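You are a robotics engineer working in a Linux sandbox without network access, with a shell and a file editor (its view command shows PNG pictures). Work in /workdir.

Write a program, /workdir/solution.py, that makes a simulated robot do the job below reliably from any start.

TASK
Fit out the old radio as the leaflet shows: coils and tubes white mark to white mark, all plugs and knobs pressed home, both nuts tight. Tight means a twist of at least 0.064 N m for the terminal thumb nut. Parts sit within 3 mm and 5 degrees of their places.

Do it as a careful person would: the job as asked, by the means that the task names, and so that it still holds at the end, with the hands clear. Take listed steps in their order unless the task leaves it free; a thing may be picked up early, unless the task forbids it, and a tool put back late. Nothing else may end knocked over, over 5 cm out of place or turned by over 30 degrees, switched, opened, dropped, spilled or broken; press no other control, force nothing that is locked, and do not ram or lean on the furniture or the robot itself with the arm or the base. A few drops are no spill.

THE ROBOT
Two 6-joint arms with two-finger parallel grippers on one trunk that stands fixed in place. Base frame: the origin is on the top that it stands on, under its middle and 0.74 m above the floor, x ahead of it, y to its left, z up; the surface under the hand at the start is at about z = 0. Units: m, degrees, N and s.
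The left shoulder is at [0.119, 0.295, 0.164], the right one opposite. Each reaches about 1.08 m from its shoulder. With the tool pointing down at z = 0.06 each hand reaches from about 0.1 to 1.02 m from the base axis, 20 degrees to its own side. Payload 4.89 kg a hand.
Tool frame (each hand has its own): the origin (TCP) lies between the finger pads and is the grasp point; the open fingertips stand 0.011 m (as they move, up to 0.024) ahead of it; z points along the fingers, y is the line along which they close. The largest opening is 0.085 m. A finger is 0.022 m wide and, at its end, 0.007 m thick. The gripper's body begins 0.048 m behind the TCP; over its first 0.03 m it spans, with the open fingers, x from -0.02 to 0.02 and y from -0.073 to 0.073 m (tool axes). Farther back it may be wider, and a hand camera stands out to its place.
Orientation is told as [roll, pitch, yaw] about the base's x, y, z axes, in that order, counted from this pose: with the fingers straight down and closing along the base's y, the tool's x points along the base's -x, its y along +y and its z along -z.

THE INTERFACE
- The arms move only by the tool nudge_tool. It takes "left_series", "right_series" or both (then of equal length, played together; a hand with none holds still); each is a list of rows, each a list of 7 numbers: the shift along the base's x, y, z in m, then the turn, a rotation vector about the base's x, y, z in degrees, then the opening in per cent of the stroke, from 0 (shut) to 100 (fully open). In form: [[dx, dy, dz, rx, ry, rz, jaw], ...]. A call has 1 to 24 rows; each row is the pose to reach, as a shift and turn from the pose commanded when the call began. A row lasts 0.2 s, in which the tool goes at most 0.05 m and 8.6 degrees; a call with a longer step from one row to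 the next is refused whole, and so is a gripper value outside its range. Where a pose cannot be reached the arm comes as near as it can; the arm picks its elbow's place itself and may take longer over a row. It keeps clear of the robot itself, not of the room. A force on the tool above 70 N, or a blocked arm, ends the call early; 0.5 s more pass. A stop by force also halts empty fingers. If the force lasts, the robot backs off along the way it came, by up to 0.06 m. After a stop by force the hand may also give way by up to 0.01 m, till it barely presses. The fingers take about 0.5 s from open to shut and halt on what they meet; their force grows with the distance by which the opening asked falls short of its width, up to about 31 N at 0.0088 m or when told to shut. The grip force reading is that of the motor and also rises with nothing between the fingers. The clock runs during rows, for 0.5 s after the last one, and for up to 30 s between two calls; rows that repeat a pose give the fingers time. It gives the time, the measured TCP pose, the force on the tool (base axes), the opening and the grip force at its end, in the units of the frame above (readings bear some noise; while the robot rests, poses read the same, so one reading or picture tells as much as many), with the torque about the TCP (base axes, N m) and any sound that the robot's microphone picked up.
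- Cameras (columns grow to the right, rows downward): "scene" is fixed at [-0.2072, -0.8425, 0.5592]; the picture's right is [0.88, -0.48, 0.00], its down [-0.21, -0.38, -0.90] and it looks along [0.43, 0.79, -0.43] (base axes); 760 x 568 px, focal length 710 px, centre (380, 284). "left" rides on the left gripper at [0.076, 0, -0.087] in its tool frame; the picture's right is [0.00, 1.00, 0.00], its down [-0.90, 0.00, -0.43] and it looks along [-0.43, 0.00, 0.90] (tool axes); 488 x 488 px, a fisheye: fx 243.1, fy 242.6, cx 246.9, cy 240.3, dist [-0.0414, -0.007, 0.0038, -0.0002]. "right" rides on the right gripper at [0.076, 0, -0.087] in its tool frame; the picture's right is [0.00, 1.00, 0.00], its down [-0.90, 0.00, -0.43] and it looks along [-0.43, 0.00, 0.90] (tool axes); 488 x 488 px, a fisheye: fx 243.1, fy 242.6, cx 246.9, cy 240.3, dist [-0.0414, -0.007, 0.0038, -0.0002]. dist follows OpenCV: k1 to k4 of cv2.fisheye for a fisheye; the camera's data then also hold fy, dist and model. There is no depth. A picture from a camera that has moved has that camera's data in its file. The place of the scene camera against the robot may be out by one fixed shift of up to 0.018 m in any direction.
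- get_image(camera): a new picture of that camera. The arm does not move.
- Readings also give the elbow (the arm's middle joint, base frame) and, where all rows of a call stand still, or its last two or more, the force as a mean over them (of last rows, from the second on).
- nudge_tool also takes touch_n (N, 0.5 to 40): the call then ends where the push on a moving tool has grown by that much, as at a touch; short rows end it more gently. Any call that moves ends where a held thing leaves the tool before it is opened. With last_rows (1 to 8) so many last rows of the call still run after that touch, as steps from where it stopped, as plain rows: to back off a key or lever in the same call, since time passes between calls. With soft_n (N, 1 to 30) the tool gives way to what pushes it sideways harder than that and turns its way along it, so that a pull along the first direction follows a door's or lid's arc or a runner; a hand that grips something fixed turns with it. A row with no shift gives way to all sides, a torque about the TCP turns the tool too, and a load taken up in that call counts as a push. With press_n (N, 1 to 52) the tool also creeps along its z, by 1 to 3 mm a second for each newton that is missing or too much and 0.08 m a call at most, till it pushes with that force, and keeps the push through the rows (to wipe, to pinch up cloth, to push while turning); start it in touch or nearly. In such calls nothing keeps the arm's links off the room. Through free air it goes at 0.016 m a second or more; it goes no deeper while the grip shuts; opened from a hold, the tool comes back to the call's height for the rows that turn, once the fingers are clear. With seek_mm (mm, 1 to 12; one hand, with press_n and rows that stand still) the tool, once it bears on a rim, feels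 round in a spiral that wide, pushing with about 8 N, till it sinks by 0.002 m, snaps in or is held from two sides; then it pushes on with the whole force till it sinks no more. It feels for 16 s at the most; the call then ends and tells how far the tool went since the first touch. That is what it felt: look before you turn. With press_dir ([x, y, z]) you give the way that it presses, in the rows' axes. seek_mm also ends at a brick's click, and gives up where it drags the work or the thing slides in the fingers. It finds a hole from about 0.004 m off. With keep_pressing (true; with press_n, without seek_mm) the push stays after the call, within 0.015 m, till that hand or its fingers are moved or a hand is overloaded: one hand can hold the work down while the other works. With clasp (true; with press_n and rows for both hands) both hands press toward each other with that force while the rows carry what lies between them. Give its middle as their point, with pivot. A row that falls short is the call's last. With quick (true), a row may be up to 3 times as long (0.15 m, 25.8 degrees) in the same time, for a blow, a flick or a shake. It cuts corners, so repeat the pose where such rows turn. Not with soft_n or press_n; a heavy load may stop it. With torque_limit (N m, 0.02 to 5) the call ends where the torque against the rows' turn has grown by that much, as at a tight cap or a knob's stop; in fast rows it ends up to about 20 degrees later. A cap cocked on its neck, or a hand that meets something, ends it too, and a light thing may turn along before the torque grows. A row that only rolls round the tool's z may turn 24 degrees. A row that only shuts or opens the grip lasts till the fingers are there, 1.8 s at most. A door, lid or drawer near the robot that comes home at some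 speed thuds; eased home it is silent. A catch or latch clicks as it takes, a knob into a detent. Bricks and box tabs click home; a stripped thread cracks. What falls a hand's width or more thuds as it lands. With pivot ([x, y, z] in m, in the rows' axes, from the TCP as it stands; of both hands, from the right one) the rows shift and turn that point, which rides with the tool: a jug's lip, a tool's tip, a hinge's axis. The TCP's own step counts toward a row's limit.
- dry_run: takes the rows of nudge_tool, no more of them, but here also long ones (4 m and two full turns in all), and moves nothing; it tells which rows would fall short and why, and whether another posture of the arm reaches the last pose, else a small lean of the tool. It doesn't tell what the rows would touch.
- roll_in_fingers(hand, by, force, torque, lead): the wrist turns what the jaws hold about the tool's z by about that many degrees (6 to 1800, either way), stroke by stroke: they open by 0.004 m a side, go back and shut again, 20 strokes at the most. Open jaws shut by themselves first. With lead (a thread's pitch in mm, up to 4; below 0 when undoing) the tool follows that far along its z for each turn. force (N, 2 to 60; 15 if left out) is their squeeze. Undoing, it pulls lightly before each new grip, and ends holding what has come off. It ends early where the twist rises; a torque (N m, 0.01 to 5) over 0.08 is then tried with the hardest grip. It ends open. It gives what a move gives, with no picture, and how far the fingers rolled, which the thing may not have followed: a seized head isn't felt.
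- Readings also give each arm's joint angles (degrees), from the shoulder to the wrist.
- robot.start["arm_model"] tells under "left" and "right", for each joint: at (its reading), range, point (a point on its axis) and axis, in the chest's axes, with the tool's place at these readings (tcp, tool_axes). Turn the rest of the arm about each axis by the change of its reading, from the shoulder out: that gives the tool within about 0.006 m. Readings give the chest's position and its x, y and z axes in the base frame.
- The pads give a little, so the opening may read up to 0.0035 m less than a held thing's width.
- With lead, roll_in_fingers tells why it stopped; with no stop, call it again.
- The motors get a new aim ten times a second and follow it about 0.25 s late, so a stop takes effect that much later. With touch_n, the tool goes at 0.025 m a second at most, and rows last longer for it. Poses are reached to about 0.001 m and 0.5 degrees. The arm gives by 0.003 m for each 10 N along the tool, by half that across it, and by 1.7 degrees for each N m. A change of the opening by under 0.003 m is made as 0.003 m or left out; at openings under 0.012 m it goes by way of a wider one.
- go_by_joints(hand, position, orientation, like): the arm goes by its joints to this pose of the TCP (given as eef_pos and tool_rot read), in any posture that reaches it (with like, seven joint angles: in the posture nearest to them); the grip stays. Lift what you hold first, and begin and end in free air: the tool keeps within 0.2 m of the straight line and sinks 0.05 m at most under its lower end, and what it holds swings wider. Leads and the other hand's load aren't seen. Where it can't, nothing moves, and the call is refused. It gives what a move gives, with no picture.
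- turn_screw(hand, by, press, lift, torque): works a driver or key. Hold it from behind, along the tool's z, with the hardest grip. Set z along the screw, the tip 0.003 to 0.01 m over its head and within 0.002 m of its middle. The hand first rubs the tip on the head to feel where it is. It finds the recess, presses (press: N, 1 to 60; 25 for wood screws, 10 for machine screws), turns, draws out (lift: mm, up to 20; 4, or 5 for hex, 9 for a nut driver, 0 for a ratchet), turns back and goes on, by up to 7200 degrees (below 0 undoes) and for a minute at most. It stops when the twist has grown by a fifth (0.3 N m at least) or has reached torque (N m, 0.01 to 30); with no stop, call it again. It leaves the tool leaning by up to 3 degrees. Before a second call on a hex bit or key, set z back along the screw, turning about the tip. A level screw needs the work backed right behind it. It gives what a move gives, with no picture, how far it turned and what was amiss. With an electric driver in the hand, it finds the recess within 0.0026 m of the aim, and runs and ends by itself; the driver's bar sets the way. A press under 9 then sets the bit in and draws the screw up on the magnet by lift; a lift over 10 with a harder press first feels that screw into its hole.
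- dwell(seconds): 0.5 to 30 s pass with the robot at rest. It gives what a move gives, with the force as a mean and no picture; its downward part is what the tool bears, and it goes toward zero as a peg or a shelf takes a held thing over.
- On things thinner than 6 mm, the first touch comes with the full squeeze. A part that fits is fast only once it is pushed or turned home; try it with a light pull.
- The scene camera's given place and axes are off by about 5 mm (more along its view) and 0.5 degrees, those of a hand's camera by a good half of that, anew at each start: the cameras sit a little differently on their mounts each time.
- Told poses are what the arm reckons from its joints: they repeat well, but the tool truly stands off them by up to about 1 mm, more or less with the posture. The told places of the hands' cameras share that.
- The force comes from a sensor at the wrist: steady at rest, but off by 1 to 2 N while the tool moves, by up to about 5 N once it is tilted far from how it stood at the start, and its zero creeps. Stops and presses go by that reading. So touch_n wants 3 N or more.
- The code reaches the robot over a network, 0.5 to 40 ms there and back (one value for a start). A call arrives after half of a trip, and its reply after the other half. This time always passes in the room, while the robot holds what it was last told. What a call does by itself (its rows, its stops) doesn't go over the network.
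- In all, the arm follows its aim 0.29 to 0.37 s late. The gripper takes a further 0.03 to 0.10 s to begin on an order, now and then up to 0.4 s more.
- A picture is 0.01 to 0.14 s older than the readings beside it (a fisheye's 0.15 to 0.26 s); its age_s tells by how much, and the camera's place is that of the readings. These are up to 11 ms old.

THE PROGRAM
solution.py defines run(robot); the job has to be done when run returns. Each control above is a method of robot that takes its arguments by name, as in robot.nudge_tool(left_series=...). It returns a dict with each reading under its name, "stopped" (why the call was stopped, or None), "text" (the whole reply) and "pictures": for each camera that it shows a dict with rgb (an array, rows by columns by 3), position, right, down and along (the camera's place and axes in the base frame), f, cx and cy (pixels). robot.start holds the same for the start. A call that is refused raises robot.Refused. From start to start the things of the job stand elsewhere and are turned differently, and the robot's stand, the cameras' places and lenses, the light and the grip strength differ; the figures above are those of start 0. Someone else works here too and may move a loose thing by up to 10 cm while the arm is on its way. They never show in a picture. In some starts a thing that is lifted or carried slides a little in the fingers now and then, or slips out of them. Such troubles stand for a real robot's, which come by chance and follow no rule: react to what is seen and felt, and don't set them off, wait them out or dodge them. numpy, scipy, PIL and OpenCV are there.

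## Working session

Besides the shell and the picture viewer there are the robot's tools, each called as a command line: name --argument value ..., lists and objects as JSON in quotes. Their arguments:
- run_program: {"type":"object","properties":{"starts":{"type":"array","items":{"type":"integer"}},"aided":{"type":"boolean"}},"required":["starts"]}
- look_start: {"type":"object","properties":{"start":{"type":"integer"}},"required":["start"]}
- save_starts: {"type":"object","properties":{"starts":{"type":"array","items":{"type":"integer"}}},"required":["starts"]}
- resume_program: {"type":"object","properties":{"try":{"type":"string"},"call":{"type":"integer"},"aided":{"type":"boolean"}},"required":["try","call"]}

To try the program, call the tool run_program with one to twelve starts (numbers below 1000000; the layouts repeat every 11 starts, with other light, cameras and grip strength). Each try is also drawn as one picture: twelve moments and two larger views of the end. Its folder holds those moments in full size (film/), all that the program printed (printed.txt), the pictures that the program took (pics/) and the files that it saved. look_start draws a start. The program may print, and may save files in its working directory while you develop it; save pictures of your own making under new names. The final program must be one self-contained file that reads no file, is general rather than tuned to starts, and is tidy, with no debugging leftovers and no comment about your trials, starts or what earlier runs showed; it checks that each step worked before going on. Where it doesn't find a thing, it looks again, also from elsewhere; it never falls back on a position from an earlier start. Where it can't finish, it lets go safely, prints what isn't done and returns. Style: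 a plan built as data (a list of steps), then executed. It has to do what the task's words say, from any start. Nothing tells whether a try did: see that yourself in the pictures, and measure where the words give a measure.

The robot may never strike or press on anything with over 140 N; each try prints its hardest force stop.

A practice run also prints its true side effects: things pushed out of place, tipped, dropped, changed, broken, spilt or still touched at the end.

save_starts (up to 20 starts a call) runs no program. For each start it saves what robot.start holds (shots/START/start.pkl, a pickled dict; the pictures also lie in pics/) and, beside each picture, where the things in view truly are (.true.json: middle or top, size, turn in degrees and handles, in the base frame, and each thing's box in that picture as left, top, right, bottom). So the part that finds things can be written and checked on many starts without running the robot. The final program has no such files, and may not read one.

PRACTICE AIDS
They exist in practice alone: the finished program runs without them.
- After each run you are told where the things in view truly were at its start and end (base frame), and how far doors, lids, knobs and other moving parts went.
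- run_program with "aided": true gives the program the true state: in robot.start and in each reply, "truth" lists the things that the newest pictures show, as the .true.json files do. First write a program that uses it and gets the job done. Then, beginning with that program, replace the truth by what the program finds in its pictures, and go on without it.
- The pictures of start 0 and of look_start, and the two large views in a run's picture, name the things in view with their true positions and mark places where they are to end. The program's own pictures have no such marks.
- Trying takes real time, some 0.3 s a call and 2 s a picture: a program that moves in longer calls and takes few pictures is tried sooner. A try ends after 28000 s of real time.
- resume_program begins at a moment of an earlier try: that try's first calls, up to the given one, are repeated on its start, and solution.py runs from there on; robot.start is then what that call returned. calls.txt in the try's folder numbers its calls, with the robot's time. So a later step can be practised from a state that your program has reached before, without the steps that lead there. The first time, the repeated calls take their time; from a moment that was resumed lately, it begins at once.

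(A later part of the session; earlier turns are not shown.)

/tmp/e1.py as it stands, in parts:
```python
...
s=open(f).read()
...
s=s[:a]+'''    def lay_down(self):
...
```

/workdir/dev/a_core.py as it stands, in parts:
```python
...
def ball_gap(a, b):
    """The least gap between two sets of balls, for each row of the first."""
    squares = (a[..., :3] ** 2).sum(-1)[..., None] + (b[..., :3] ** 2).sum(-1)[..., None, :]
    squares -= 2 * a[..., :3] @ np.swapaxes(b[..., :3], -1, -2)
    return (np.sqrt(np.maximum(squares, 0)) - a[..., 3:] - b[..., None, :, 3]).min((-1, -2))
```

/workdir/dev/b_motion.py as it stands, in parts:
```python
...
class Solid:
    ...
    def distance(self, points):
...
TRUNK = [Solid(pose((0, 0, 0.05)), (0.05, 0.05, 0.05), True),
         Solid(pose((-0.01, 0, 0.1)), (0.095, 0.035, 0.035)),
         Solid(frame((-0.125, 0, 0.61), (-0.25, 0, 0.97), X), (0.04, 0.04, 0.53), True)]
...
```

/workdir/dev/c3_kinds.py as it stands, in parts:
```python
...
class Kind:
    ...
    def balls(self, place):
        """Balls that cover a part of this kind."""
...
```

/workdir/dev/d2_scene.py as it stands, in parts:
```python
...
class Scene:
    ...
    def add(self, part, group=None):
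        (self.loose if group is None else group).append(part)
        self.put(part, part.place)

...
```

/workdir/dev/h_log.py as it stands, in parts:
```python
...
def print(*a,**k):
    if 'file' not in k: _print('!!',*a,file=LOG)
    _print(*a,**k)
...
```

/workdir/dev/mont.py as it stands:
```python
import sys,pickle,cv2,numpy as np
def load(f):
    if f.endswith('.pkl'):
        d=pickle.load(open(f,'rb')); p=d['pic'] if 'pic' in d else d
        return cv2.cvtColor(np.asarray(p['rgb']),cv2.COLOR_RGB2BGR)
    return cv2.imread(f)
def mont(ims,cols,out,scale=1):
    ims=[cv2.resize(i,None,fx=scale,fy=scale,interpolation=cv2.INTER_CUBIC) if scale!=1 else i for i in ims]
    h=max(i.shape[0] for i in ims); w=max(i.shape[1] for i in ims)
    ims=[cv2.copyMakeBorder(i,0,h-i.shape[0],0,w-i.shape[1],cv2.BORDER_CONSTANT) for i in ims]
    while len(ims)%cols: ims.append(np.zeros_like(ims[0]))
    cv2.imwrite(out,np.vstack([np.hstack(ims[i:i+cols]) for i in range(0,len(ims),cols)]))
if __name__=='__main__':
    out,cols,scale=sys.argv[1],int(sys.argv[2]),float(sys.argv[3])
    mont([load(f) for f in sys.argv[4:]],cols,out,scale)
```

View /workdir/runs/020_start62/film.png

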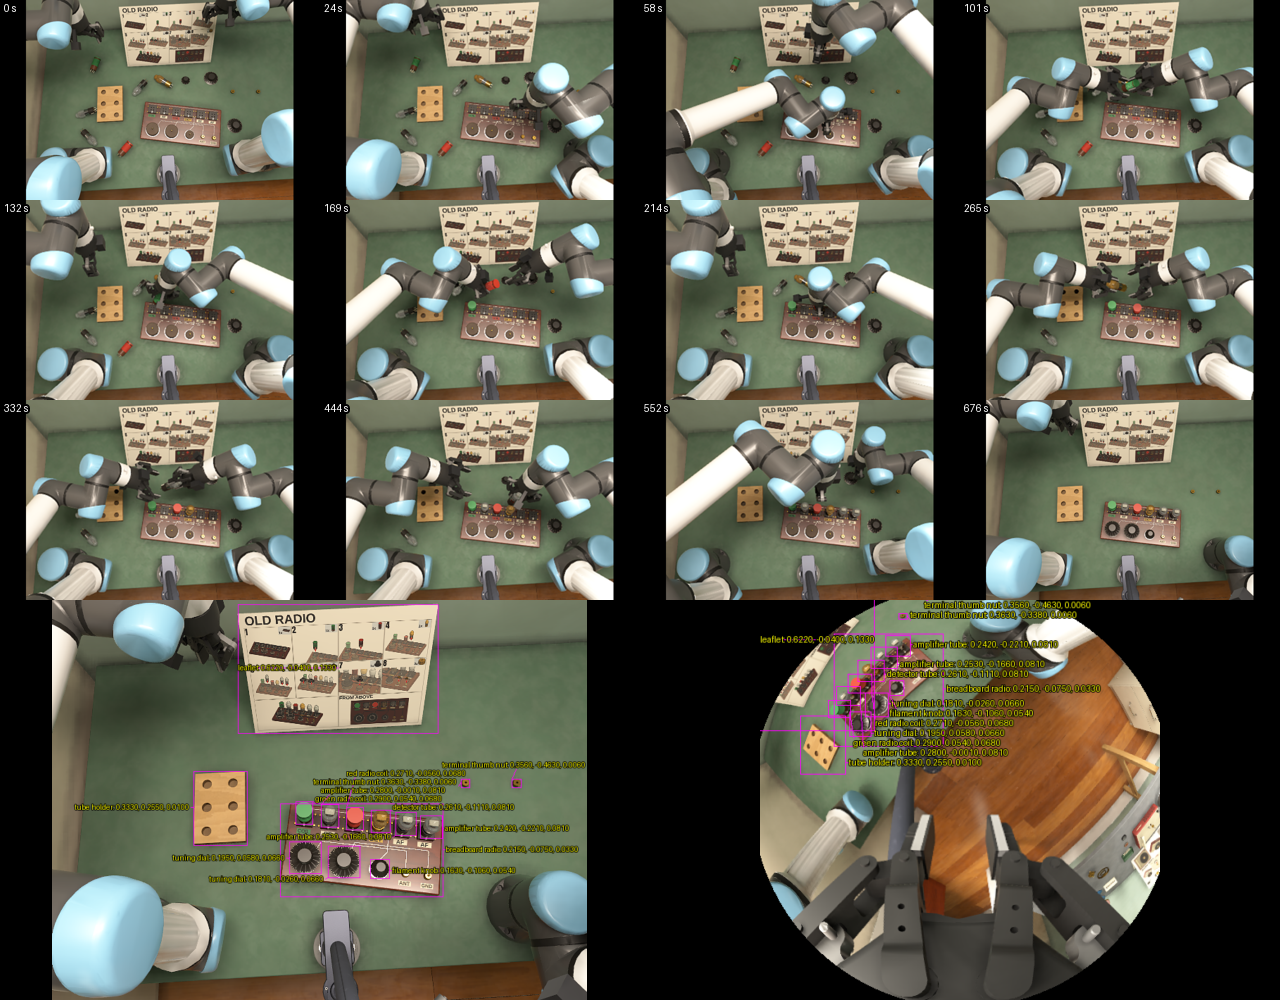

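```bash
cd /workdir && sed -n "551,612p" runs/020_start62/log.txt | grep -v "fit fit\|   fit" | cut -c1-260; grep -h "out of reach" runs/0{16,18,20}_start*/log.txt | cut -c1-330 | awk '{print}' | sort | uniq | head -60
```

```text
===== tuning dial on shaft 1 wall 946
   grasp tuning dial right direct at [439.7, -243.0, 12.3] tilt 0 w 33.7 spare 0.016
416 fetch.pick.approach.approach.travel.make_way.drive l t=549.5 [274.2, -42.8, 347.1] [0.3, -0.1, -90.0] F [1.7, 0.9, 0.0] g 44.8 0.1    
417 fetch.pick.approach.approach.travel.drive r t=552.0 [439.8, -243.3, 98.0] [0.2, -0.4, 89.7] F [0.3, -0.2, 0.2] g 50.4 0.1    
418 fetch.pick.approach.approach.look.rest r t=552.8 [439.9, -243.2, 98.1] [0.2, -0.3, 89.7] F [0.3, -0.4, 0.4] g 50.4 0.0    
419 fetch.pick.approach.approach.look IMG right
420 fetch.pick.settle.glide r t=553.6 [439.8, -243.1, 86.0] [0.3, -0.3, 89.7] F [-0.4, 0.1, 0.7] g 50.4 0.1    
421 fetch.pick.settle.glide r t=554.4 [440.4, -242.4, 82.7] [0.2, 0.2, 90.2] F [0.0, -0.3, 0.4] g 50.4 0.0    
422 fetch.pick.settle.glide r t=555.2 [440.2, -242.5, 77.2] [0.3, 0.2, 90.2] F [0.0, -0.1, 0.4] g 50.4 0.0    
423 fetch.pick.feel r t=557.6 [439.9, -242.2, 32.5] [-0.1, -0.3, 89.7] F [0.4, -0.3, 0.6] g 50.4 0.1 {'touch_n': 6}   
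424 fetch.pick.shut.grip.rest r t=559.0 [439.9, -242.2, 32.6] [-0.1, -0.3, 89.7] F [0.2, -0.2, 0.8] g 33.3 24.5    
   hold right tuning dial fit [0.6, -0.0, 32.8] axis [-0.005, -0.0, -1.0] x 0.0
425 fetch.pick.glide r t=560.7 [439.9, -242.6, 98.3] [-0.1, -0.3, 89.7] F [0.1, -0.4, -0.7] g 33.3 25.3    
426 fit.travel.make_way.drive l t=562.7 [419.5, 58.1, 347.3] [0.1, 0.2, -69.6] F [0.6, 1.2, -0.9] g 44.8 0.0    
427 fit.travel.drive r t=566.5 [195.2, 58.6, 140.7] [0.0, -0.6, 94.9] F [0.2, -0.7, 0.1] g 33.3 24.8    
428 fit.look.rest r t=567.3 [195.5, 58.5, 140.8] [-0.1, -0.6, 94.9] F [0.2, -0.8, -0.1] g 33.3 25.4    
429 fit.look IMG right
430 fit.settle.glide r t=568.5 [195.4, 57.9, 114.0] [-0.1, -0.6, 94.9] F [0.3, -0.2, 0.0] g 33.3 24.9    
431 fit.settle.glide r t=569.3 [195.5, 58.8, 111.1] [0.0, -0.1, 94.8] F [-0.2, -0.9, 0.2] g 33.3 25.2    
432 fit.settle.glide r t=570.1 [195.5, 57.5, 105.3] [0.0, -0.1, 94.9] F [0.2, -0.5, 0.0] g 33.3 24.9    
   home tool [195.4, 58.2, 86.5]
433 fit.push.feel r t=572.7 [195.4, 58.2, 87.1] [-0.1, -0.3, 95.3] F [-0.5, 2.3, 2.3] g 33.3 24.8 {'touch_n': 5}   
434 fit.push.sink.press.rest r t=575.7 [195.2, 58.4, 86.3] [0.0, -0.2, 95.3] F [-0.9, -0.6, 25.4] g 33.3 25.0 {'press_n': 24.9, 'press_dir': [0, 0, -1], 'soft_n': 2}  snap 
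435 fit.push.sink.press r t=576.5 [195.2, 58.4, 86.3] [0.0, -0.3, 95.3] F [3.2, 6.6, -0.9] g 33.3 24.7    
436 fit.push.withdraw.grip.rest r t=578.3 [195.2, 58.4, 86.3] [0.0, -0.2, 95.3] F [-0.4, -0.6, 0.8] g 43.1 0.1    
437 fit.push.withdraw.glide r t=579.7 [194.1, 56.9, 151.3] [0.6, 0.2, 95.3] F [0.0, -0.1, -0.6] g 43.1 0.1    
===== tuning dial on shaft 2 wall 1003
   grasp tuning dial left direct at [196.1, -325.5, 12.4] tilt 0 w 33.7 spare 0.016
438 fetch.pick.approach.approach.travel.make_way.drive r t=582.9 [418.3, -59.3, 346.4] [0.7, 0.7, 66.9] F [-0.4, -0.2, -0.2] g 43.1 0.1    
439 fetch.pick.approach.approach.travel.make_way.drive r t=587.6 [49.8, -55.6, 388.9] [0.3, 0.5, 107.1] F [0.5, -0.4, -0.4] g 43.1 0.0    
440 fetch.pick.approach.approach.travel.drive l t=591.1 [195.9, -326.0, 98.5] [0.3, 0.4, -89.9] F [0.8, 2.0, 0.3] g 49.6 0.1    
441 fetch.pick.approach.approach.look.rest l t=591.9 [196.2, -325.7, 98.7] [0.2, 0.3, -89.9] F [1.0, 2.1, 0.1] g 49.6 0.1    
442 fetch.pick.approach.approach.look IMG left
443 fetch.pick.settle.glide l t=592.7 [197.4, -325.2, 86.9] [0.2, 0.3, -89.9] F [1.1, 2.1, 0.1] g 49.6 0.1    
444 fetch.pick.settle.glide l t=593.5 [196.2, -325.1, 81.4] [-0.3, -0.1, -89.9] F [1.0, 1.7, -0.2] g 49.6 0.0    
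445 fetch.pick.settle.glide l t=594.3 [197.1, -325.2, 79.6] [-0.3, -0.2, -89.9] F [0.4, 1.4, 0.2] g 49.6 0.1    
446 fetch.pick.feel l t=597.0 [197.3, -325.5, 34.3] [0.2, -0.1, -89.9] F [1.3, 1.9, 0.2] g 49.6 0.1 {'touch_n': 6}   
447 fetch.pick.shut.grip.rest l t=598.5 [197.3, -325.5, 34.4] [0.2, -0.1, -89.9] F [0.8, 1.9, -0.1] g 33.9 24.9    
   hold left tuning dial fit [0.4, -0.0, 34.5] axis [-0.002, 0.0, -1.0] x 0.0
448 fetch.pick.glide l t=600.2 [197.2, -325.3, 99.0] [0.2, 0.2, -89.9] F [0.7, 1.5, -1.1] g 33.9 25.2    
449 fit.travel.make_way.drive r t=605.0 [-183.1, -147.2, 388.7] [0.6, 0.7, 146.9] F [0.4, -0.1, 0.2] g 43.1 0.1    
450 fit.travel.drive l t=608.0 [180.6, -27.8, 143.9] [0.1, 0.0, -84.9] F [0.2, 1.6, -0.6] g 33.9 24.9    
451 fit.look.rest l t=608.9 [181.0, -27.6, 143.7] [0.1, 0.0, -84.9] F [0.9, 1.5, -0.9] g 33.9 25.1    
452 fit.look IMG left
453 fit.settle.glide l t=609.9 [181.3, -26.7, 116.7] [0.0, 0.0, -84.9] F [1.2, 2.4, 0.2] g 33.9 24.7    
454 fit.settle.glide l t=610.8 [181.4, -26.9, 111.9] [0.1, 0.0, -84.9] F [0.6, 2.2, 0.2] g 33.9 25.0    
455 fit.settle.glide l t=611.5 [180.3, -27.0, 108.7] [0.1, 0.0, -84.9] F [0.8, 1.5, 0.1] g 33.9 25.3    
   home tool [181.1, -26.6, 88.0]
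456 fit.push.feel l t=614.2 [180.9, -26.8, 89.1] [0.1, -0.1, -84.9] F [0.0, 3.1, 2.3] g 33.9 24.7 {'touch_n': 5}   
457 fit.push.sink.press.rest l t=617.2 [180.7, -27.2, 82.8] [0.2, -0.5, -84.9] F [0.5, 1.5, 23.9] g 33.9 25.1 {'press_n': 25.3, 'press_dir': [0, 0, -1], 'soft_n': 2}  snap 
458 fit.push.sink.press l t=618.0 [180.7, -27.1, 82.9] [0.2, -0.5, -84.9] F [3.9, -4.6, 1.3] g 33.9 24.8    
459 fit.push.withdraw.grip.rest l t=619.8 [180.7, -27.2, 82.8] [0.2, -0.5, -84.9] F [1.5, 2.1, 0.0] g 43.1 0.0    
460 fit.push.withdraw.glide l t=621.2 [180.3, -24.8, 146.8] [-0.2, -0.1, -84.9] F [0.2, 1.7, -0.4] g 43.1 0.0    
===== filament knob on shaft 3 wall 1064
   grasp filament knob right direct at [436.0, -116.2, 12.5] tilt 0 w 24.0 spare 0.016
461 fetch.pick.approach.approach.travel.drive r t=624.7 [-94.8, -104.9, 572.3] [1.0, 1.1, 130.3] F [0.2, -0.6, -0.2] g 40.3 0.0    right hand out of reach, approached as far as the arm can: row 7 (row 7: the arm would meet the robot's body; short by 0.039 m an
435 fetch.pick.feel r t=581.1 [232.7, -397.7, 72.0] [-0.2, -15.1, 150.1] F [-0.2, -0.8, 1.5] g 50.0 0.0 {'touch_n': 6}   right hand out of reach, approached as far as the arm can: row 3 (row 3: the arm would meet the robot's body; short by 0.008 m and 0.0 degrees)
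461 fetch.pick.approach.approach.travel.drive r t=624.7 [-94.8, -104.9, 572.3] [1.0, 1.1, 130.3] F [0.2, -0.6, -0.2] g 40.3 0.0    right hand out of reach, approached as far as the arm can: row 7 (row 7: the arm would meet the robot's body; short by 0.039 m and 6.0 degrees)
462 fetch.pick.approach.approach.travel.drive r t=625.9 [-94.7, -104.9, 572.3] [1.0, 1.2, 130.3] F [0.0, -0.5, -0.6] g 40.3 0.1    right hand out of reach, approached as far as the arm can: row 1 (row 1: the arm would meet the robot's body; short by 0.022 m and 1.0 degrees)
485 fetch.pick.approach.approach.travel.drive r t=657.9 [-94.7, -105.0, 572.2] [1.0, 1.2, 130.3] F [0.3, -0.5, -0.6] g 34.4 0.0    right hand out of reach, approached as far as the arm can: row 1 (row 1: the arm would meet the robot's body; short by 0.021 m and 0.0 degrees)
486 fetch.pick.approach.approach.travel.drive r t=659.5 [-94.7, -105.0, 572.2] [1.0, 1.2, 130.3] F [-0.1, -0.4, -0.4] g 34.4 0.1    right hand out of reach, approached as far as the arm can: row 1 (row 1: the arm would meet the robot's body; short by 0.021 m and 0.0 degrees)
487 fetch.pick.approach.approach.travel.drive r t=661.0 [-94.7, -105.0, 572.2] [1.0, 1.2, 130.3] F [-0.1, -0.5, -0.4] g 34.4 0.0    right hand out of reach, approached as far as the arm can: row 1 (row 1: the arm would meet the robot's body; short by 0.021 m and 2.0 degrees)
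488 fetch.pick.approach.approach.travel.drive r t=662.5 [-94.7, -105.0, 572.2] [1.0, 1.2, 130.3] F [-0.2, -0.4, -0.3] g 34.4 0.1    right hand out of reach, approached as far as the arm can: row 1 (row 1: the arm would meet the robot's body; short by 0.009 m and 4.0 degrees)
489 fetch.pick.approach.approach.travel.drive r t=664.0 [-94.7, -105.0, 572.2] [1.0, 1.2, 130.3] F [0.2, -0.4, -0.3] g 34.4 0.1    right hand out of reach, approached as far as the arm can: row 1 (row 1: the arm would meet the robot's body; short by 0.021 m and 1.0 degrees)
490 fetch.pick.approach.approach.travel.drive r t=665.6 [-94.7, -105.0, 572.2] [1.0, 1.2, 130.3] F [0.0, -0.6, -0.6] g 34.4 0.0    right hand out of reach, approached as far as the arm can: row 1 (row 1: the arm would meet the robot's body; short by 0.011 m and 4.0 degrees)
492 _run_module_as_main._run_code.clear_away.park.drive r t=670.1 [-94.7, -104.9, 572.2] [1.0, 1.2, 130.3] F [0.0, -0.3, -0.5] g 34.4 0.0    right hand out of reach, approached as far as the arm can: row 1 (row 1: the arm would meet the robot's body; short by 0.021 m and 3.0 degrees)
494 _run_module_as_main._run_code.clear_away.park.drive r t=672.1 [-94.7, -105.0, 572.2] [1.0, 1.2, 130.3] F [-0.4, -0.3, -0.6] g 34.4 0.0    right hand out of reach, approached as far as the arm can: row 1 (row 1: the arm would meet the robot's body; short by 0.021 m and 3.0 degrees)
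496 _run_module_as_main._run_code.clear_away.park.drive r t=674.2 [-94.7, -105.0, 572.2] [1.0, 1.2, 130.3] F [0.0, -0.3, -0.7] g 34.4 0.1    right hand out of reach, approached as far as the arm can: row 1 (row 1: the arm would meet the robot's body; short by 0.021 m and 3.0 degrees)
498 _run_module_as_main._run_code.clear_away.park.drive r t=676.4 [-94.7, -105.0, 572.2] [1.0, 1.2, 130.3] F [-0.2, -0.5, -0.3] g 34.4 0.1    right hand out of reach, approached as far as the arm can: row 1 (row 1: the arm would meet the robot's body; short by 0.021 m and 3.0 degrees)
506 fetch.pick.feel l t=721.7 [171.9, -342.8, 77.0] [0.0, 0.1, -119.9] F [-1.1, 0.5, 0.6] g 50.4 0.1 {'touch_n': 6}   left hand out of reach, approached as far as the arm can: row 1 (row 1: the arm would meet the other arm; short by 0.004 m and 0.0 degrees)
507 fetch.pick.approach.approach.travel.drive l t=723.0 [171.9, -342.8, 77.0] [0.0, 0.1, -119.9] F [-1.0, 0.3, 0.8] g 50.4 0.1    left hand out of reach, approached as far as the arm can: row 1 (row 1: the arm would meet the other arm; short by 0.002 m and 3.0 degrees)
601 fetch.pick.feel r t=834.7 [232.4, -397.3, 71.0] [-0.4, -14.9, 150.1] F [-0.6, -0.6, 0.6] g 50.0 0.0 {'touch_n': 6}   right hand out of reach, approached as far as the arm can: row 3 (row 3: the arm would meet the robot's body; short by 0.007 m and 0.0 degrees)
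```

```bash
cd /workdir && cat dev/t_dry.py dev/t_dry2.py | head -50; grep -rl "dry_run" dev/*.py; grep -rh -m3 -i "dry" runs/00*/printed.txt | cut -c1-400 | head -12; ls runs | head -30
```

```text
from fake import *
import collections
recs=[]
for f in glob.glob('../runs/011_*/dry.pkl'): recs+=pickle.load(open(f,'rb'))
why=collections.Counter(); rows=[]
for r in recs:
    m=re.search(r'\(row (\d+): ([^;]*);',r['text']); h=r['h']
    k=int(m.group(1))-1 if m else None; w=m.group(2) if m else 'ok'; why[w]+=1
    A=ARMS[h].balls(r['qq'],0.085); B=ARMS[other(h)].balls(r['o'],0.085)
    al=np.concatenate([A[0][:,6:],A[1],A[2]],1); ob=np.concatenate(B,1)
    g=dict(other=ball_gap(np.concatenate(A,1),ob),trunk=solid_gap(TRUNK,al,0.3),own=ball_gap(np.concatenate([A[1],A[2]],1)[:,10:],A[0][:,:-7]))
    rows.append((w,k,g,r,A,B))
print(why)
if __name__=='__main__':
  for w in why:
    if w=='ok': continue
    sel=[x for x in rows if x[0]==w]
    for key in ('other','trunk','own'):
        v=np.array([x[2][key][x[1]] for x in sel]); print(w,key,np.percentile(v,[0,10,50,90,97,100]).round(3))
  for w,k,g,r,A,B in rows:
    if w=='ok': continue
    if min(g['other'][k],g['trunk'][k],g['own'][k])>0.022:
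        a=np.concatenate(A,1)[k]; b=np.concatenate(B,1)[0]; d=norm(a[:,None,:3]-b[None,:,:3])-a[:,None,3]-b[None,:,3]; i,j=np.unravel_index(d.argmin(),d.shape)
        t=np.min([s.distance(a[6:,:3])-a[6:,3] for s in TRUNK],0)
        print(w[18:],k,r['h'],{q:round(g[q][k],3) for q in g},'pair',i,j,'tb',t.argmin()+6,a[t.argmin()+6].round(3),r['qq'][k].round(0))
from t_dry import *
def flip(r):
    T=ARMS[r['h']].links(np.vstack([r['qq'][0]-(r['qq'][1]-r['qq'][0]),r['qq']]))[2]
    return max(apart(T[0],t)[1] for t in T)>165
good=[x for x in rows if not flip(x[3])]
print(collections.Counter(x[0] for x in good))
name=lambda i:'base' if i<6 else 'shoulder' if i<11 else 'upper' if i<24 else 'elbow' if i<29 else 'fore' if i<43 else 'w1' if i<49 else 'w2' if i<54 else 'w3' if i<59 else 'body' if i<62 else 'cam' if i<64 else 'fing'
res=collections.defaultdict(list)
for w,k,g,r,A,B in good:
    if 'meet' not in w: continue
    a=np.concatenate(A,1)[k]; b=np.concatenate(B,1)[0]
    if 'other' in w:
        d=norm(a[:,None,:3]-b[None,:,:3])-a[:,None,3]-b[None,:,3]; i,j=np.unravel_index(d.argmin(),d.shape); res[tuple(sorted((name(i),name(j))))].append(d.min())
    elif g['own'][k]<g['trunk'][k]:
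        d=norm(a[39:,None,:3]-a[None,:22,:3])-a[39:,None,3]-a[None,:22,3]; i,j=np.unravel_index(d.argmin(),d.shape); res['own',name(i+39),name(j)].append(d.min())
    else:
        t=np.array([s.distance(a[6:,:3])-a[6:,3] for s in TRUNK]); i,j=np.unravel_index(t.argmin(),t.shape); res['trunk',i,name(j+6)].append(t.min())
for k,v in sorted(res.items(),key=str): print(k,len(v),(np.sort(v)[::-1][:8]*1000).round())
dev/e6.py
002_start1
003_start0
004_start0
005_start6
006_start6
007_start6
008_start6
009_start11
009_start12
010_start13
010_start14
010_start15
010_start16
010_start17
010_start18
010_start19
010_start20
010_start21
011_start0
011_start1
011_start3
011_start7
011_start8
011_start9
012_start22
012_start23
012_start24
012_start25
012_start26
012_start27
```

```bash
cd /workdir && cat dev/dv.py | head -60; cat dev/t_job.py; sed -n 455,463p runs/020_start62/calls.txt | cut -c1-900
```

```text
import sys,glob,os,pickle,time; sys.path.insert(0,'/workdir/dev')
from mont import load,mont
exec(''.join(open(f).read() for f in sorted(glob.glob('/workdir/dev/[a-d]_*.py')+glob.glob('/workdir/dev/[a-d][0-9]_*.py'),key=lambda f:os.path.basename(f).replace('_','0'))))
np.set_printoptions(suppress=True,linewidth=200,precision=4)
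START=pickle.load(open('/workdir/shots/0/start.pkl','rb')); ARMS={h:Arm(h,START) for h in HANDS}
def mounts6():
    G=pickle.load(open('/workdir/dev/G6.pkl','rb'))
    return {h:CAMERA_MOUNT@pose(np.array([G[h+k] for k in 'xyz'])/1000,turn([G[h+k] for k in 'abc'])) for h in HANDS}
def loadview(f,mounts):
    D=pickle.load(open(f,'rb'))
    balls=[]
    for h in HANDS:
        q=D['joints'][h] if 'joints' in D else ARMS[h].solve(D['tool'][h])
        if q is not None: balls.append(np.concatenate(ARMS[h].balls(q,D['gap'][h]),1)[0])
    v=View(D['pic'],D['hand'],D['tool'],np.vstack(balls),mounts); v.D=D; v.name=os.path.basename(f)[:-4]
    return v
def draw(v,items,carrier=None,scale=4,half=60,centre=None,mask=False,gain=1.0):
    cam=inverse(v.place(carrier)); o=np.clip(v.rgb[...,::-1]*gain,0,255).astype(np.uint8).copy()
    if mask: o[v.depth<5]=o[v.depth<5]//2+np.array([70,0,0],np.uint8)
    o=cv2.resize(o,None,fx=scale,fy=scale,interpolation=cv2.INTER_CUBIC); c=None
    for shape,T in items:
        rel=cam@T; e=shape.edges(inverse(rel)[:3,3]); L=apply(rel,e[:,:3]); ok=v.sees(L); uv=v.pixels(L)
        if c is None: c=(uv.min(0)+uv.max(0))/2
        for u,k in zip(uv,ok): cv2.circle(o,tuple(np.round(((u+0.5)*scale-0.5)*16).astype(int)),12,(255,255,0) if k else (255,0,255),-1,cv2.LINE_AA,4)
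    if half is None: return o
    c=np.clip(c if centre is None else centre,half,487-half); x,y=(np.array(c)*scale).astype(int); h=int(half*scale)
    return o[y-h:y+h,x-h:x+h]
KINDS={k.name:k for k in (GREEN_COIL,RED_COIL,DETECTOR,AMPLIFIER,TUNING_DIAL,FILAMENT_KNOB,THUMB_NUT)}
TRUE={'green coil':'green radio coil','red coil':'red radio coil','thumb nut':'terminal thumb nut'}
def lv(f):
    D=pickle.load(open(f,'rb')); D['pic']['rgb']=cv2.imdecode(D['pic']['rgb'],1)
    balls=np.vstack([np.concatenate(ARMS[h].balls(D['joints'][h],D['gap'][h]),1)[0] for h in HANDS])
    v=View(D['pic'],D['hand'],D['tool'],balls,D['mounts']); v.D=D; v.name=os.path.basename(f)[:-4]; return v
def tags(run,pat):
    return [f'/workdir/runs/{run}/v/{int(l.split()[0]):04d}.pkl' for l in open(f'/workdir/runs/{run}/log.txt') if ' IMG ' in l and pat in l.split()[1]]
from fake import *
import dv,fake
G=dv.__dict__
SC=pickle.load(open('SC.pkl','rb')); KN={k.name:k for k in KINDS.values()}
class F2(Fake):
    def nudge_tool(s,**kw):
        if 'press_n' in kw: s.st['heard']='snap'
        else: s.st['heard']=None
        r=Fake.nudge_tool(s,**kw); r['text']=''; s.calls=getattr(s,'calls',0)+1; return r
    def roll_in_fingers(s,**kw):
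        s.t+=160; r=dict(s.st); s.rolls=getattr(s,'rolls',0)+1; k=s.rolls%5; r['fingers rolled']=720 if 0<k<4 else 3; r['stopped']=None if 0<k<4 else 'the twist at the wrist rose to the torque asked for'; return r
def go(n,seed=0,verbose=False):
    rng=np.random.default_rng(seed); rb=F2(n); job=Job(rb,PLAN); sc=job.scene; b=job.body; H=job.handler; D=SC[n]
    def survey(wanted):
        sc.watch(SURVEY[:2]); sc.room.left_wall=D['wall'][0]; v=sc.watch(SURVEY[2:])
        sc.room.left_wall,sc.room.back_wall=D['wall']; sc.room.solids['leaflet']=moved(LEAFLET,D['leaflet']@inverse(LEAFLET[0].place)); sc.set_radio(D['radio']); sc.room.solids['holder']=moved(HOLDER.bodies,D['holder'])
        for k,p in D['loose']: sc.add(Part(KN[k],p))
        sc.surveyed=True; print('   survey views',len(v)+2,round(rb.t))
    sc.survey=survey; sc.look=lambda h:type('V',(),{'place':lambda s,c,T={k:b.tool(k) for k in HANDS}:inverse(T[c])@T[h]@CAMERA_MOUNT})(); sc.past_fitted=lambda v:v; sc.confirm=lambda p,v:True; sc.refit_radio=lambda v:True
    G['fit']=lambda shape,place,*a,**k:(place,0.9,np.zeros(6)); G['find_mark']=lambda *a:float(rng.uniform(0,360)); G['best_views']=lambda *a:[]
    def shut(hand,width): rb.width[hand]=width; b.grip(hand,0); return True
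    H.shut=shut; og=b.grip
    def grip(hand,gap):
        if gap>0: rb.width[hand]=0
        og(hand,gap)
    b.grip=grip; ofeel=b.feel
    def feel(hand,target,force=6,speed=0.025):
        if force==4 and speed==0.008: b.slide(hand,shifted(target,0.005*Z)); return 0.005
        return ofeel(hand,target,force,speed)
    b.held_down=lambda *a:False; b.feel=feel; oa=H.approach; log=[]
    def approach(g): log.append(f'{g.part.kind.name[:3]}:{g.hand[0]}{"" if g.direct else "*"}t{angle_between(g.tool[:3,2],-Z):.0f}w{g.width*1000:.0f}'); return oa(g)
    H.approach=approach
    t0=time.time()
    for step in PLAN:
        if not job.carry_out(step): break
    job.clear_away()
    print(n,'left',len(job.to_do),'sim',round(rb.t),'calls',rb.calls,'cpu',round(time.time()-t0),*log,flush=True)
if __name__=='__main__':
    for n in map(int,sys.argv[2:]): go(n,int(sys.argv[1]))
455 611.5 s nudge_tool
456 614.2 s nudge_tool
457 617.2 s nudge_tool
458 618.0 s nudge_tool
459 619.8 s nudge_tool
460 621.2 s nudge_tool
461 624.7 s nudge_tool
462 625.9 s nudge_tool
463 628.6 s nudge_tool
```

```bash
cd /workdir && cat dev/e6.py | head -50; cat dev/fake.py | head -50; cd dev; cat > t_mast.py <<'EOF'
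from fake import *
recs=[]
for f in glob.glob('../runs/011_*/dry.pkl'): recs+=pickle.load(open(f,'rb'))
for r in recs[:3]: print(r['text'][:700]); print({k:v for k,v in r.items() if k not in('qq','text')}); print()
D=pickle.load(open('../runs/020_start62/v/0474.pkl','rb'))
q=D['joints']['right']; print(q, D['joints']['left'])
A=ARMS['right'].balls(q,0.040)
a=np.concatenate(A,1)[0]
t=np.array([s.distance(a[6:,:3])-a[6:,3] for s in TRUNK]); 
for i in np.argsort(t.min(0))[:8]: print(i+6,a[i+6].round(3),t[:,i].round(3))
print(ball_gap(np.concatenate([A[1][:,10:],A[2]],1),A[0][:,:-7]))
EOF
python3 t_mast.py
```

```text
def rows_of(b,h,poses):
    base=b.aim[h]
    return [[float(v) for v in (*(t[:3,3]-base[:3,3]),*turn_vector(t[:3,:3]@base[:3,:3].T),100*b.jaw[h]/STROKE)] for t in poses]
def run(robot):
    t0=time.time(); room,parts,radio=true_room(robot.start['truth']); room.left_wall=0.57; b=Body(robot,room)
    for h in HANDS: b.jaw[h]=0.085
    rng=np.random.default_rng(int(abs(robot.start['left_eef_pos'][0]*1e4+robot.start['pictures']['left']['f']*10)))
    out=[]
    def rand_pose(h,wide=True):
        while True:
            p=(rng.uniform(0.0,0.55),rng.uniform(-0.45,0.45),rng.uniform(0.02,0.35))
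            T=pointing_down(p,rng.uniform(-180,180)); az=rng.uniform(0,2*np.pi); tilt=rng.choice([0,0,20,45,60])
            T=pose(p,turn(tilt*np.array([np.cos(az),np.sin(az),0]))@T[:3,:3]); q=b.arms[h].solve(T)
            if q is not None: return q
    def own(h,q):
        near,far,tool=b.hull(h,q); al=np.concatenate([near[:,6:],far,tool],1)
        return np.minimum(np.minimum(solid_gap(TRUNK,al,0.2),b.spacing(h,q)),0.02+ball_gap(np.concatenate([far,tool],1)[:,10:],near[:,:-7]))
    first=True
    for rnd in range(8):
        h=HANDS[rnd%2]
        for k in range(200):
            q=rand_pose(h)
            if b.room_to_move(h,q)[0]>0.02 and own(h,q)[0]>0.1 and b.arms[h].tool(q)[2,3]>0.15:
                way=b.route(h,q)
                if way is not None and own(h,np.vstack([np.linspace(a,c,15) for a,c in zip(way,way[1:])])).min()>0.08:
                    try: b.drive(h,way)
                    except Trouble as e: print(e)
                    b.aim[h]=b.tool(h); break
        for h in HANDS:
            n=0
            for k in range(400):
                q0=b.joints(h); q=rand_pose(h); qs=np.linspace(q0,q,120); g=own(h,qs)
                if g.min()>0.005 or g[0]<0.07: continue
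                e=np.argmax(g<=0.005); s=np.flatnonzero(g[:e]>min(0.11,g[0]-0.005))[-1]
                sh=np.concatenate([np.linspace(0,s,7)[1:],np.linspace(s,e,19)[1:]])/119
                qq=q0+(q-q0)*sh[:,None]
                try: r=robot.dry_run(**{h+'_series':rows_of(b,h,b.arms[h].links(qq)[2])})
                except robot.Refused as e: print(e); continue
                if first: print(r); first=False
                out.append({'h':h,'qq':qq,'o':b.joints(other(h)),'text':r['text']}); n+=1
                if n>=12: break
    pickle.dump(out,open('dry.pkl','wb')); print(len(out),time.time()-t0,b.state['time_s'])
from dv import *
import json,re
KINDS={'green radio coil':GREEN_COIL,'red radio coil':RED_COIL,'detector tube':DETECTOR,'amplifier tube':AMPLIFIER,'tuning dial':TUNING_DIAL,'filament knob':FILAMENT_KNOB,'terminal thumb nut':THUMB_NUT}
class Fake:
    class Refused(Exception): pass
    def __init__(s,n):
        s.start=pickle.load(open(f'/workdir/shots/{n}/start.pkl','rb')); s.arms={h:Arm(h,s.start) for h in HANDS}; s.t=0; s.st=dict(s.start); s.log=[]
        s.T={h:pose(s.start[h+'_eef_pos'],Rotation.from_euler('xyz',s.start[h+'_tool_rot'],degrees=True).as_matrix()@DOWN) for h in HANDS}; s.width={h:0 for h in HANDS}
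    def nudge_tool(s,**kw):
        for h in HANDS:
            rows=kw.get(h+'_series')
            if not rows: continue
            assert len(rows)<=24
            base=prev=s.T[h]
            for r in rows:
                T=pose(base[:3,3]+r[:3],turn(r[3:6])@base[:3,:3]); d,a=apart(prev,T)
                rollonly=d<1e-3 and angle_between(prev[:3,2],T[:3,2])<0.2
                assert d<=0.05 and a<=(24 if rollonly else 8.6),(d,a)
                q=s.arms[h].solve(T); assert q is not None
                prev=T; s.t+=max(0.2,d/0.025 if 'touch_n' in kw else 0)
            s.T[h]=T; s.st[h+'_eef_pos']=T[:3,3].tolist(); s.st[h+'_tool_rot']=Rotation.from_matrix(T[:3,:3]@DOWN).as_euler('xyz',degrees=True).tolist()
            s.st[h+'_joint angles']=np.insert(q,2,0).tolist(); s.st[h+'_finger_gap']=max(r[6]/100*0.085,s.width[h]); s.st[h+'_grip_force']=30.0*(s.width[h]>0)
        s.t+=0.5; s.st['time_s']=s.t; s.st['stopped']=None; return dict(s.st)
def truth(n):
    T={}
    for f in glob.glob(f'/workdir/shots/{n}/pics/*.true.json'):
        for t in json.load(open(f))['things']: T[t['name'],tuple(t['centre'])]=t
    return list(T.values())
exec(open('/workdir/dev/x_truth.py').read())
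every row is in reach
{'h': 'left', 'o': array([ 9.2,  7.4, 84.3, 91.7, 90. ,  9.2])}

every row is in reach
{'h': 'left', 'o': array([ 9.2,  7.4, 84.3, 91.7, 90. ,  9.2])}

every row is in reach
{'h': 'left', 'o': array([ 9.2,  7.4, 84.3, 91.7, 90. ,  9.2])}

[ 93.7 -11.1  64.1  51.5  89.9 -36.6] [ 64.4  11.9 110.  121.6  90.1 -20.3]
59 [-0.095 -0.102  0.677  0.04 ] [0.544 0.506 0.032]
58 [-0.095 -0.1    0.724  0.044] [0.587 0.549 0.032]
60 [-0.095 -0.101  0.707  0.04 ] [0.574 0.536 0.034]
57 [-0.095 -0.1    0.752  0.044] [0.614 0.576 0.035]
56 [-0.095 -0.099  0.779  0.044] [0.641 0.604 0.038]
80 [-0.072 -0.083  0.647  0.024] [0.526 0.49  0.039]
78 [-0.07  -0.082  0.605  0.018] [0.49  0.454 0.039]
76 [-0.074 -0.08   0.588  0.011] [0.48  0.444 0.04 ]
[0.268]
```

```bash
cd /workdir/dev; cat > t_mast.py <<'EOF'
from t_dry import *
import collections
seen=set()
for r in recs:
    key=re.sub(r'[\d.\-]+','#',r['text'])[:260]
    if key not in seen and len(seen)<9: seen.add(key); print(r['text'][:600]); print()
print(len(recs))
for w,k,g,r,A,B in rows:
    if 'body' in w and g['trunk'][k]<g['own'][k]:
        a=np.concatenate(A,1)[k]; t=np.array([s.distance(a[6:,:3])-a[6:,3] for s in TRUNK]); i,j=np.unravel_index(t.argmin(),t.shape)
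        if i==2: print(r['h'],j+6,a[j+6].round(3),round(t.min(),3))
EOF
python3 t_mast.py; head -c 1500 ../runs/011_start0/printed.txt
```

```text
Counter({'ok': 798, 'the arm would meet the other arm': 207, 'joint 6 at its end (1 is at the shoulder)': 85, "the arm would meet the robot's body": 60, 'joint 3 at its end (1 is at the shoulder)': 1, "the arm can't take that pose from this posture": 1})
every row is in reach

left hand would fall short: row 21, 22, 23, 24 (row 21: the arm would meet the other arm; short by 0.009 m and 4.0 degrees; no clear posture reaches the last pose from here; it does with the tool turned by [-8.0, -13.0, 0.0] degrees about the base axes)

left hand would fall short: row 22, 23, 24 (row 22: the arm would meet the other arm; short by 0.005 m and 1.0 degrees; no clear posture reaches the last pose from here; it does with the tool turned by [-15.0, 2.0, 0.0] degrees about the base axes)

right hand would fall short: row 24 (row 24: the arm would meet the other arm; short by 0.005 m and 1.0 degrees; no clear posture reaches the last pose from here; it does with the tool turned by [-8.0, 13.0, 1.0] degrees about the base axes)

right hand would fall short: row 20, 21, 22, 23, 24 (row 20: the arm would meet the robot's body; short by 0.008 m and 1.0 degrees; no clear posture reaches the last pose from here)

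right hand would fall short: row 23, 24 (row 23: the arm would meet the other arm; short by 0.011 m and 2.0 degrees; no clear posture reaches the last pose from here)

right hand would fall short: row 23, 24 (row 23: the arm would meet the other arm; short by 0.007 m and 1.0 degrees; no clear posture reaches the last pose from here; it does with the tool turned by [-6.0, 12.0, 7.0] degrees about the base axes)

right hand would fall short: row 20, 21, 22, 23, 24 (row 20: the arm would meet the other arm; short by 0.005 m and 1.0 degrees; no clear posture reaches the last pose from here; it does with the tool turned by [6.0, 14.0, -3.0] degrees about the base axes)

left hand would fall short: row 20, 21, 22, 23, 24 (row 20: the arm would meet the other arm; short by 0.003 m and 1.0 degrees; no clear posture reaches the last pose from here; it does with the tool turned by [6.0, 7.0, 12.0] degrees about the base axes)

1152
left 52 [0.006 0.022 0.466 0.044] 0.009
left 28 [-0.085  0.103  0.454  0.062] 0.001
left 62 [0.017 0.036 0.192 0.023] -0.014
left 28 [-0.018  0.106  0.482  0.062] 0.026
right 28 [ 0.053 -0.125  0.508  0.062] 0.091
right 28 [ 0.03  -0.053  0.429  0.062] 0.015
right 49 [ 0.027 -0.007  0.329  0.044] -0.007
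right 28 [ 0.041 -0.203  0.561  0.062] 0.149
{'stopped': None, 'text': 'every row is in reach', 'every row is in reach': '', 'truth': [{'name': 'breadboard radio', 'centre': [0.221, -0.039, 0.033], 'size': [0.36, 0.176, 0.066], 'yaw': 79.0, 'tilt': 0, 'foot_top_z': [0.0, 0.066]}, {'name': 'green radio coil', 'centre': [0.504, 0.275, 0.017], 'size': [0.036, 0.036, 0.079], 'yaw': 39.0, 'tilt': 88, 'foot_top_z': [-0.006, 0.039]}, {'name': 'red radio coil', 'centre': [0.44, -0.008, 0.017], 'size': [0.036, 0.036, 0.079], 'yaw': -123.0, 'tilt': 88, 'foot_top_z': [-0.006, 0.039]}, {'name': 'detector tube', 'centre': [0.116, 0.274, 0.017], 'size': [0.037, 0.037, 0.105], 'yaw': 111.0, 'tilt': 88, 'foot_top_z': [-0.008, 0.042]}, {'name': 'amplifier tube', 'centre': [0.468, 0.184, 0.017], 'size': [0.037, 0.037, 0.105], 'yaw': -69.0, 'tilt': 88, 'foot_top_z': [-0.008, 0.042]}, {'name': 'amplifier tube', 'centre': [0.433, 0.099, 0.017], 'size': [0.037, 0.037, 0.105], 'yaw': 117.0, 'tilt': 88, 'foot_top_z': [-0.008, 0.042]}, {'name': 'amplifier tube', 'centre': [0.241, 0.393, 0.017], 'size': [0.037, 0.037, 0.105], 'yaw': 129.0, 'tilt': 88, 'foot_top_z': [-0.008, 0.042]}, {'name': 'tuning dial', 'centre': [0.306, -0.38, 0.013], 'size': [0.07, 0.07, 0.025], 'yaw': 61.0, 'tilt': 0, 'foot_top_z': [0.0, 0.025]}, {'name': 'tuning dial', 'centre': [0.424, -0.431, 0.013], 'size': [0.07, 0.07, 0.025], 'yaw': -55.0, 'tilt': 0, 'foot_top_z': [0.0, 0.025]}, {'name': 'filament knob', 'centre': [0.437, -0.177, 0.013], 'size': [0.042, 0.042, 0.025]
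```

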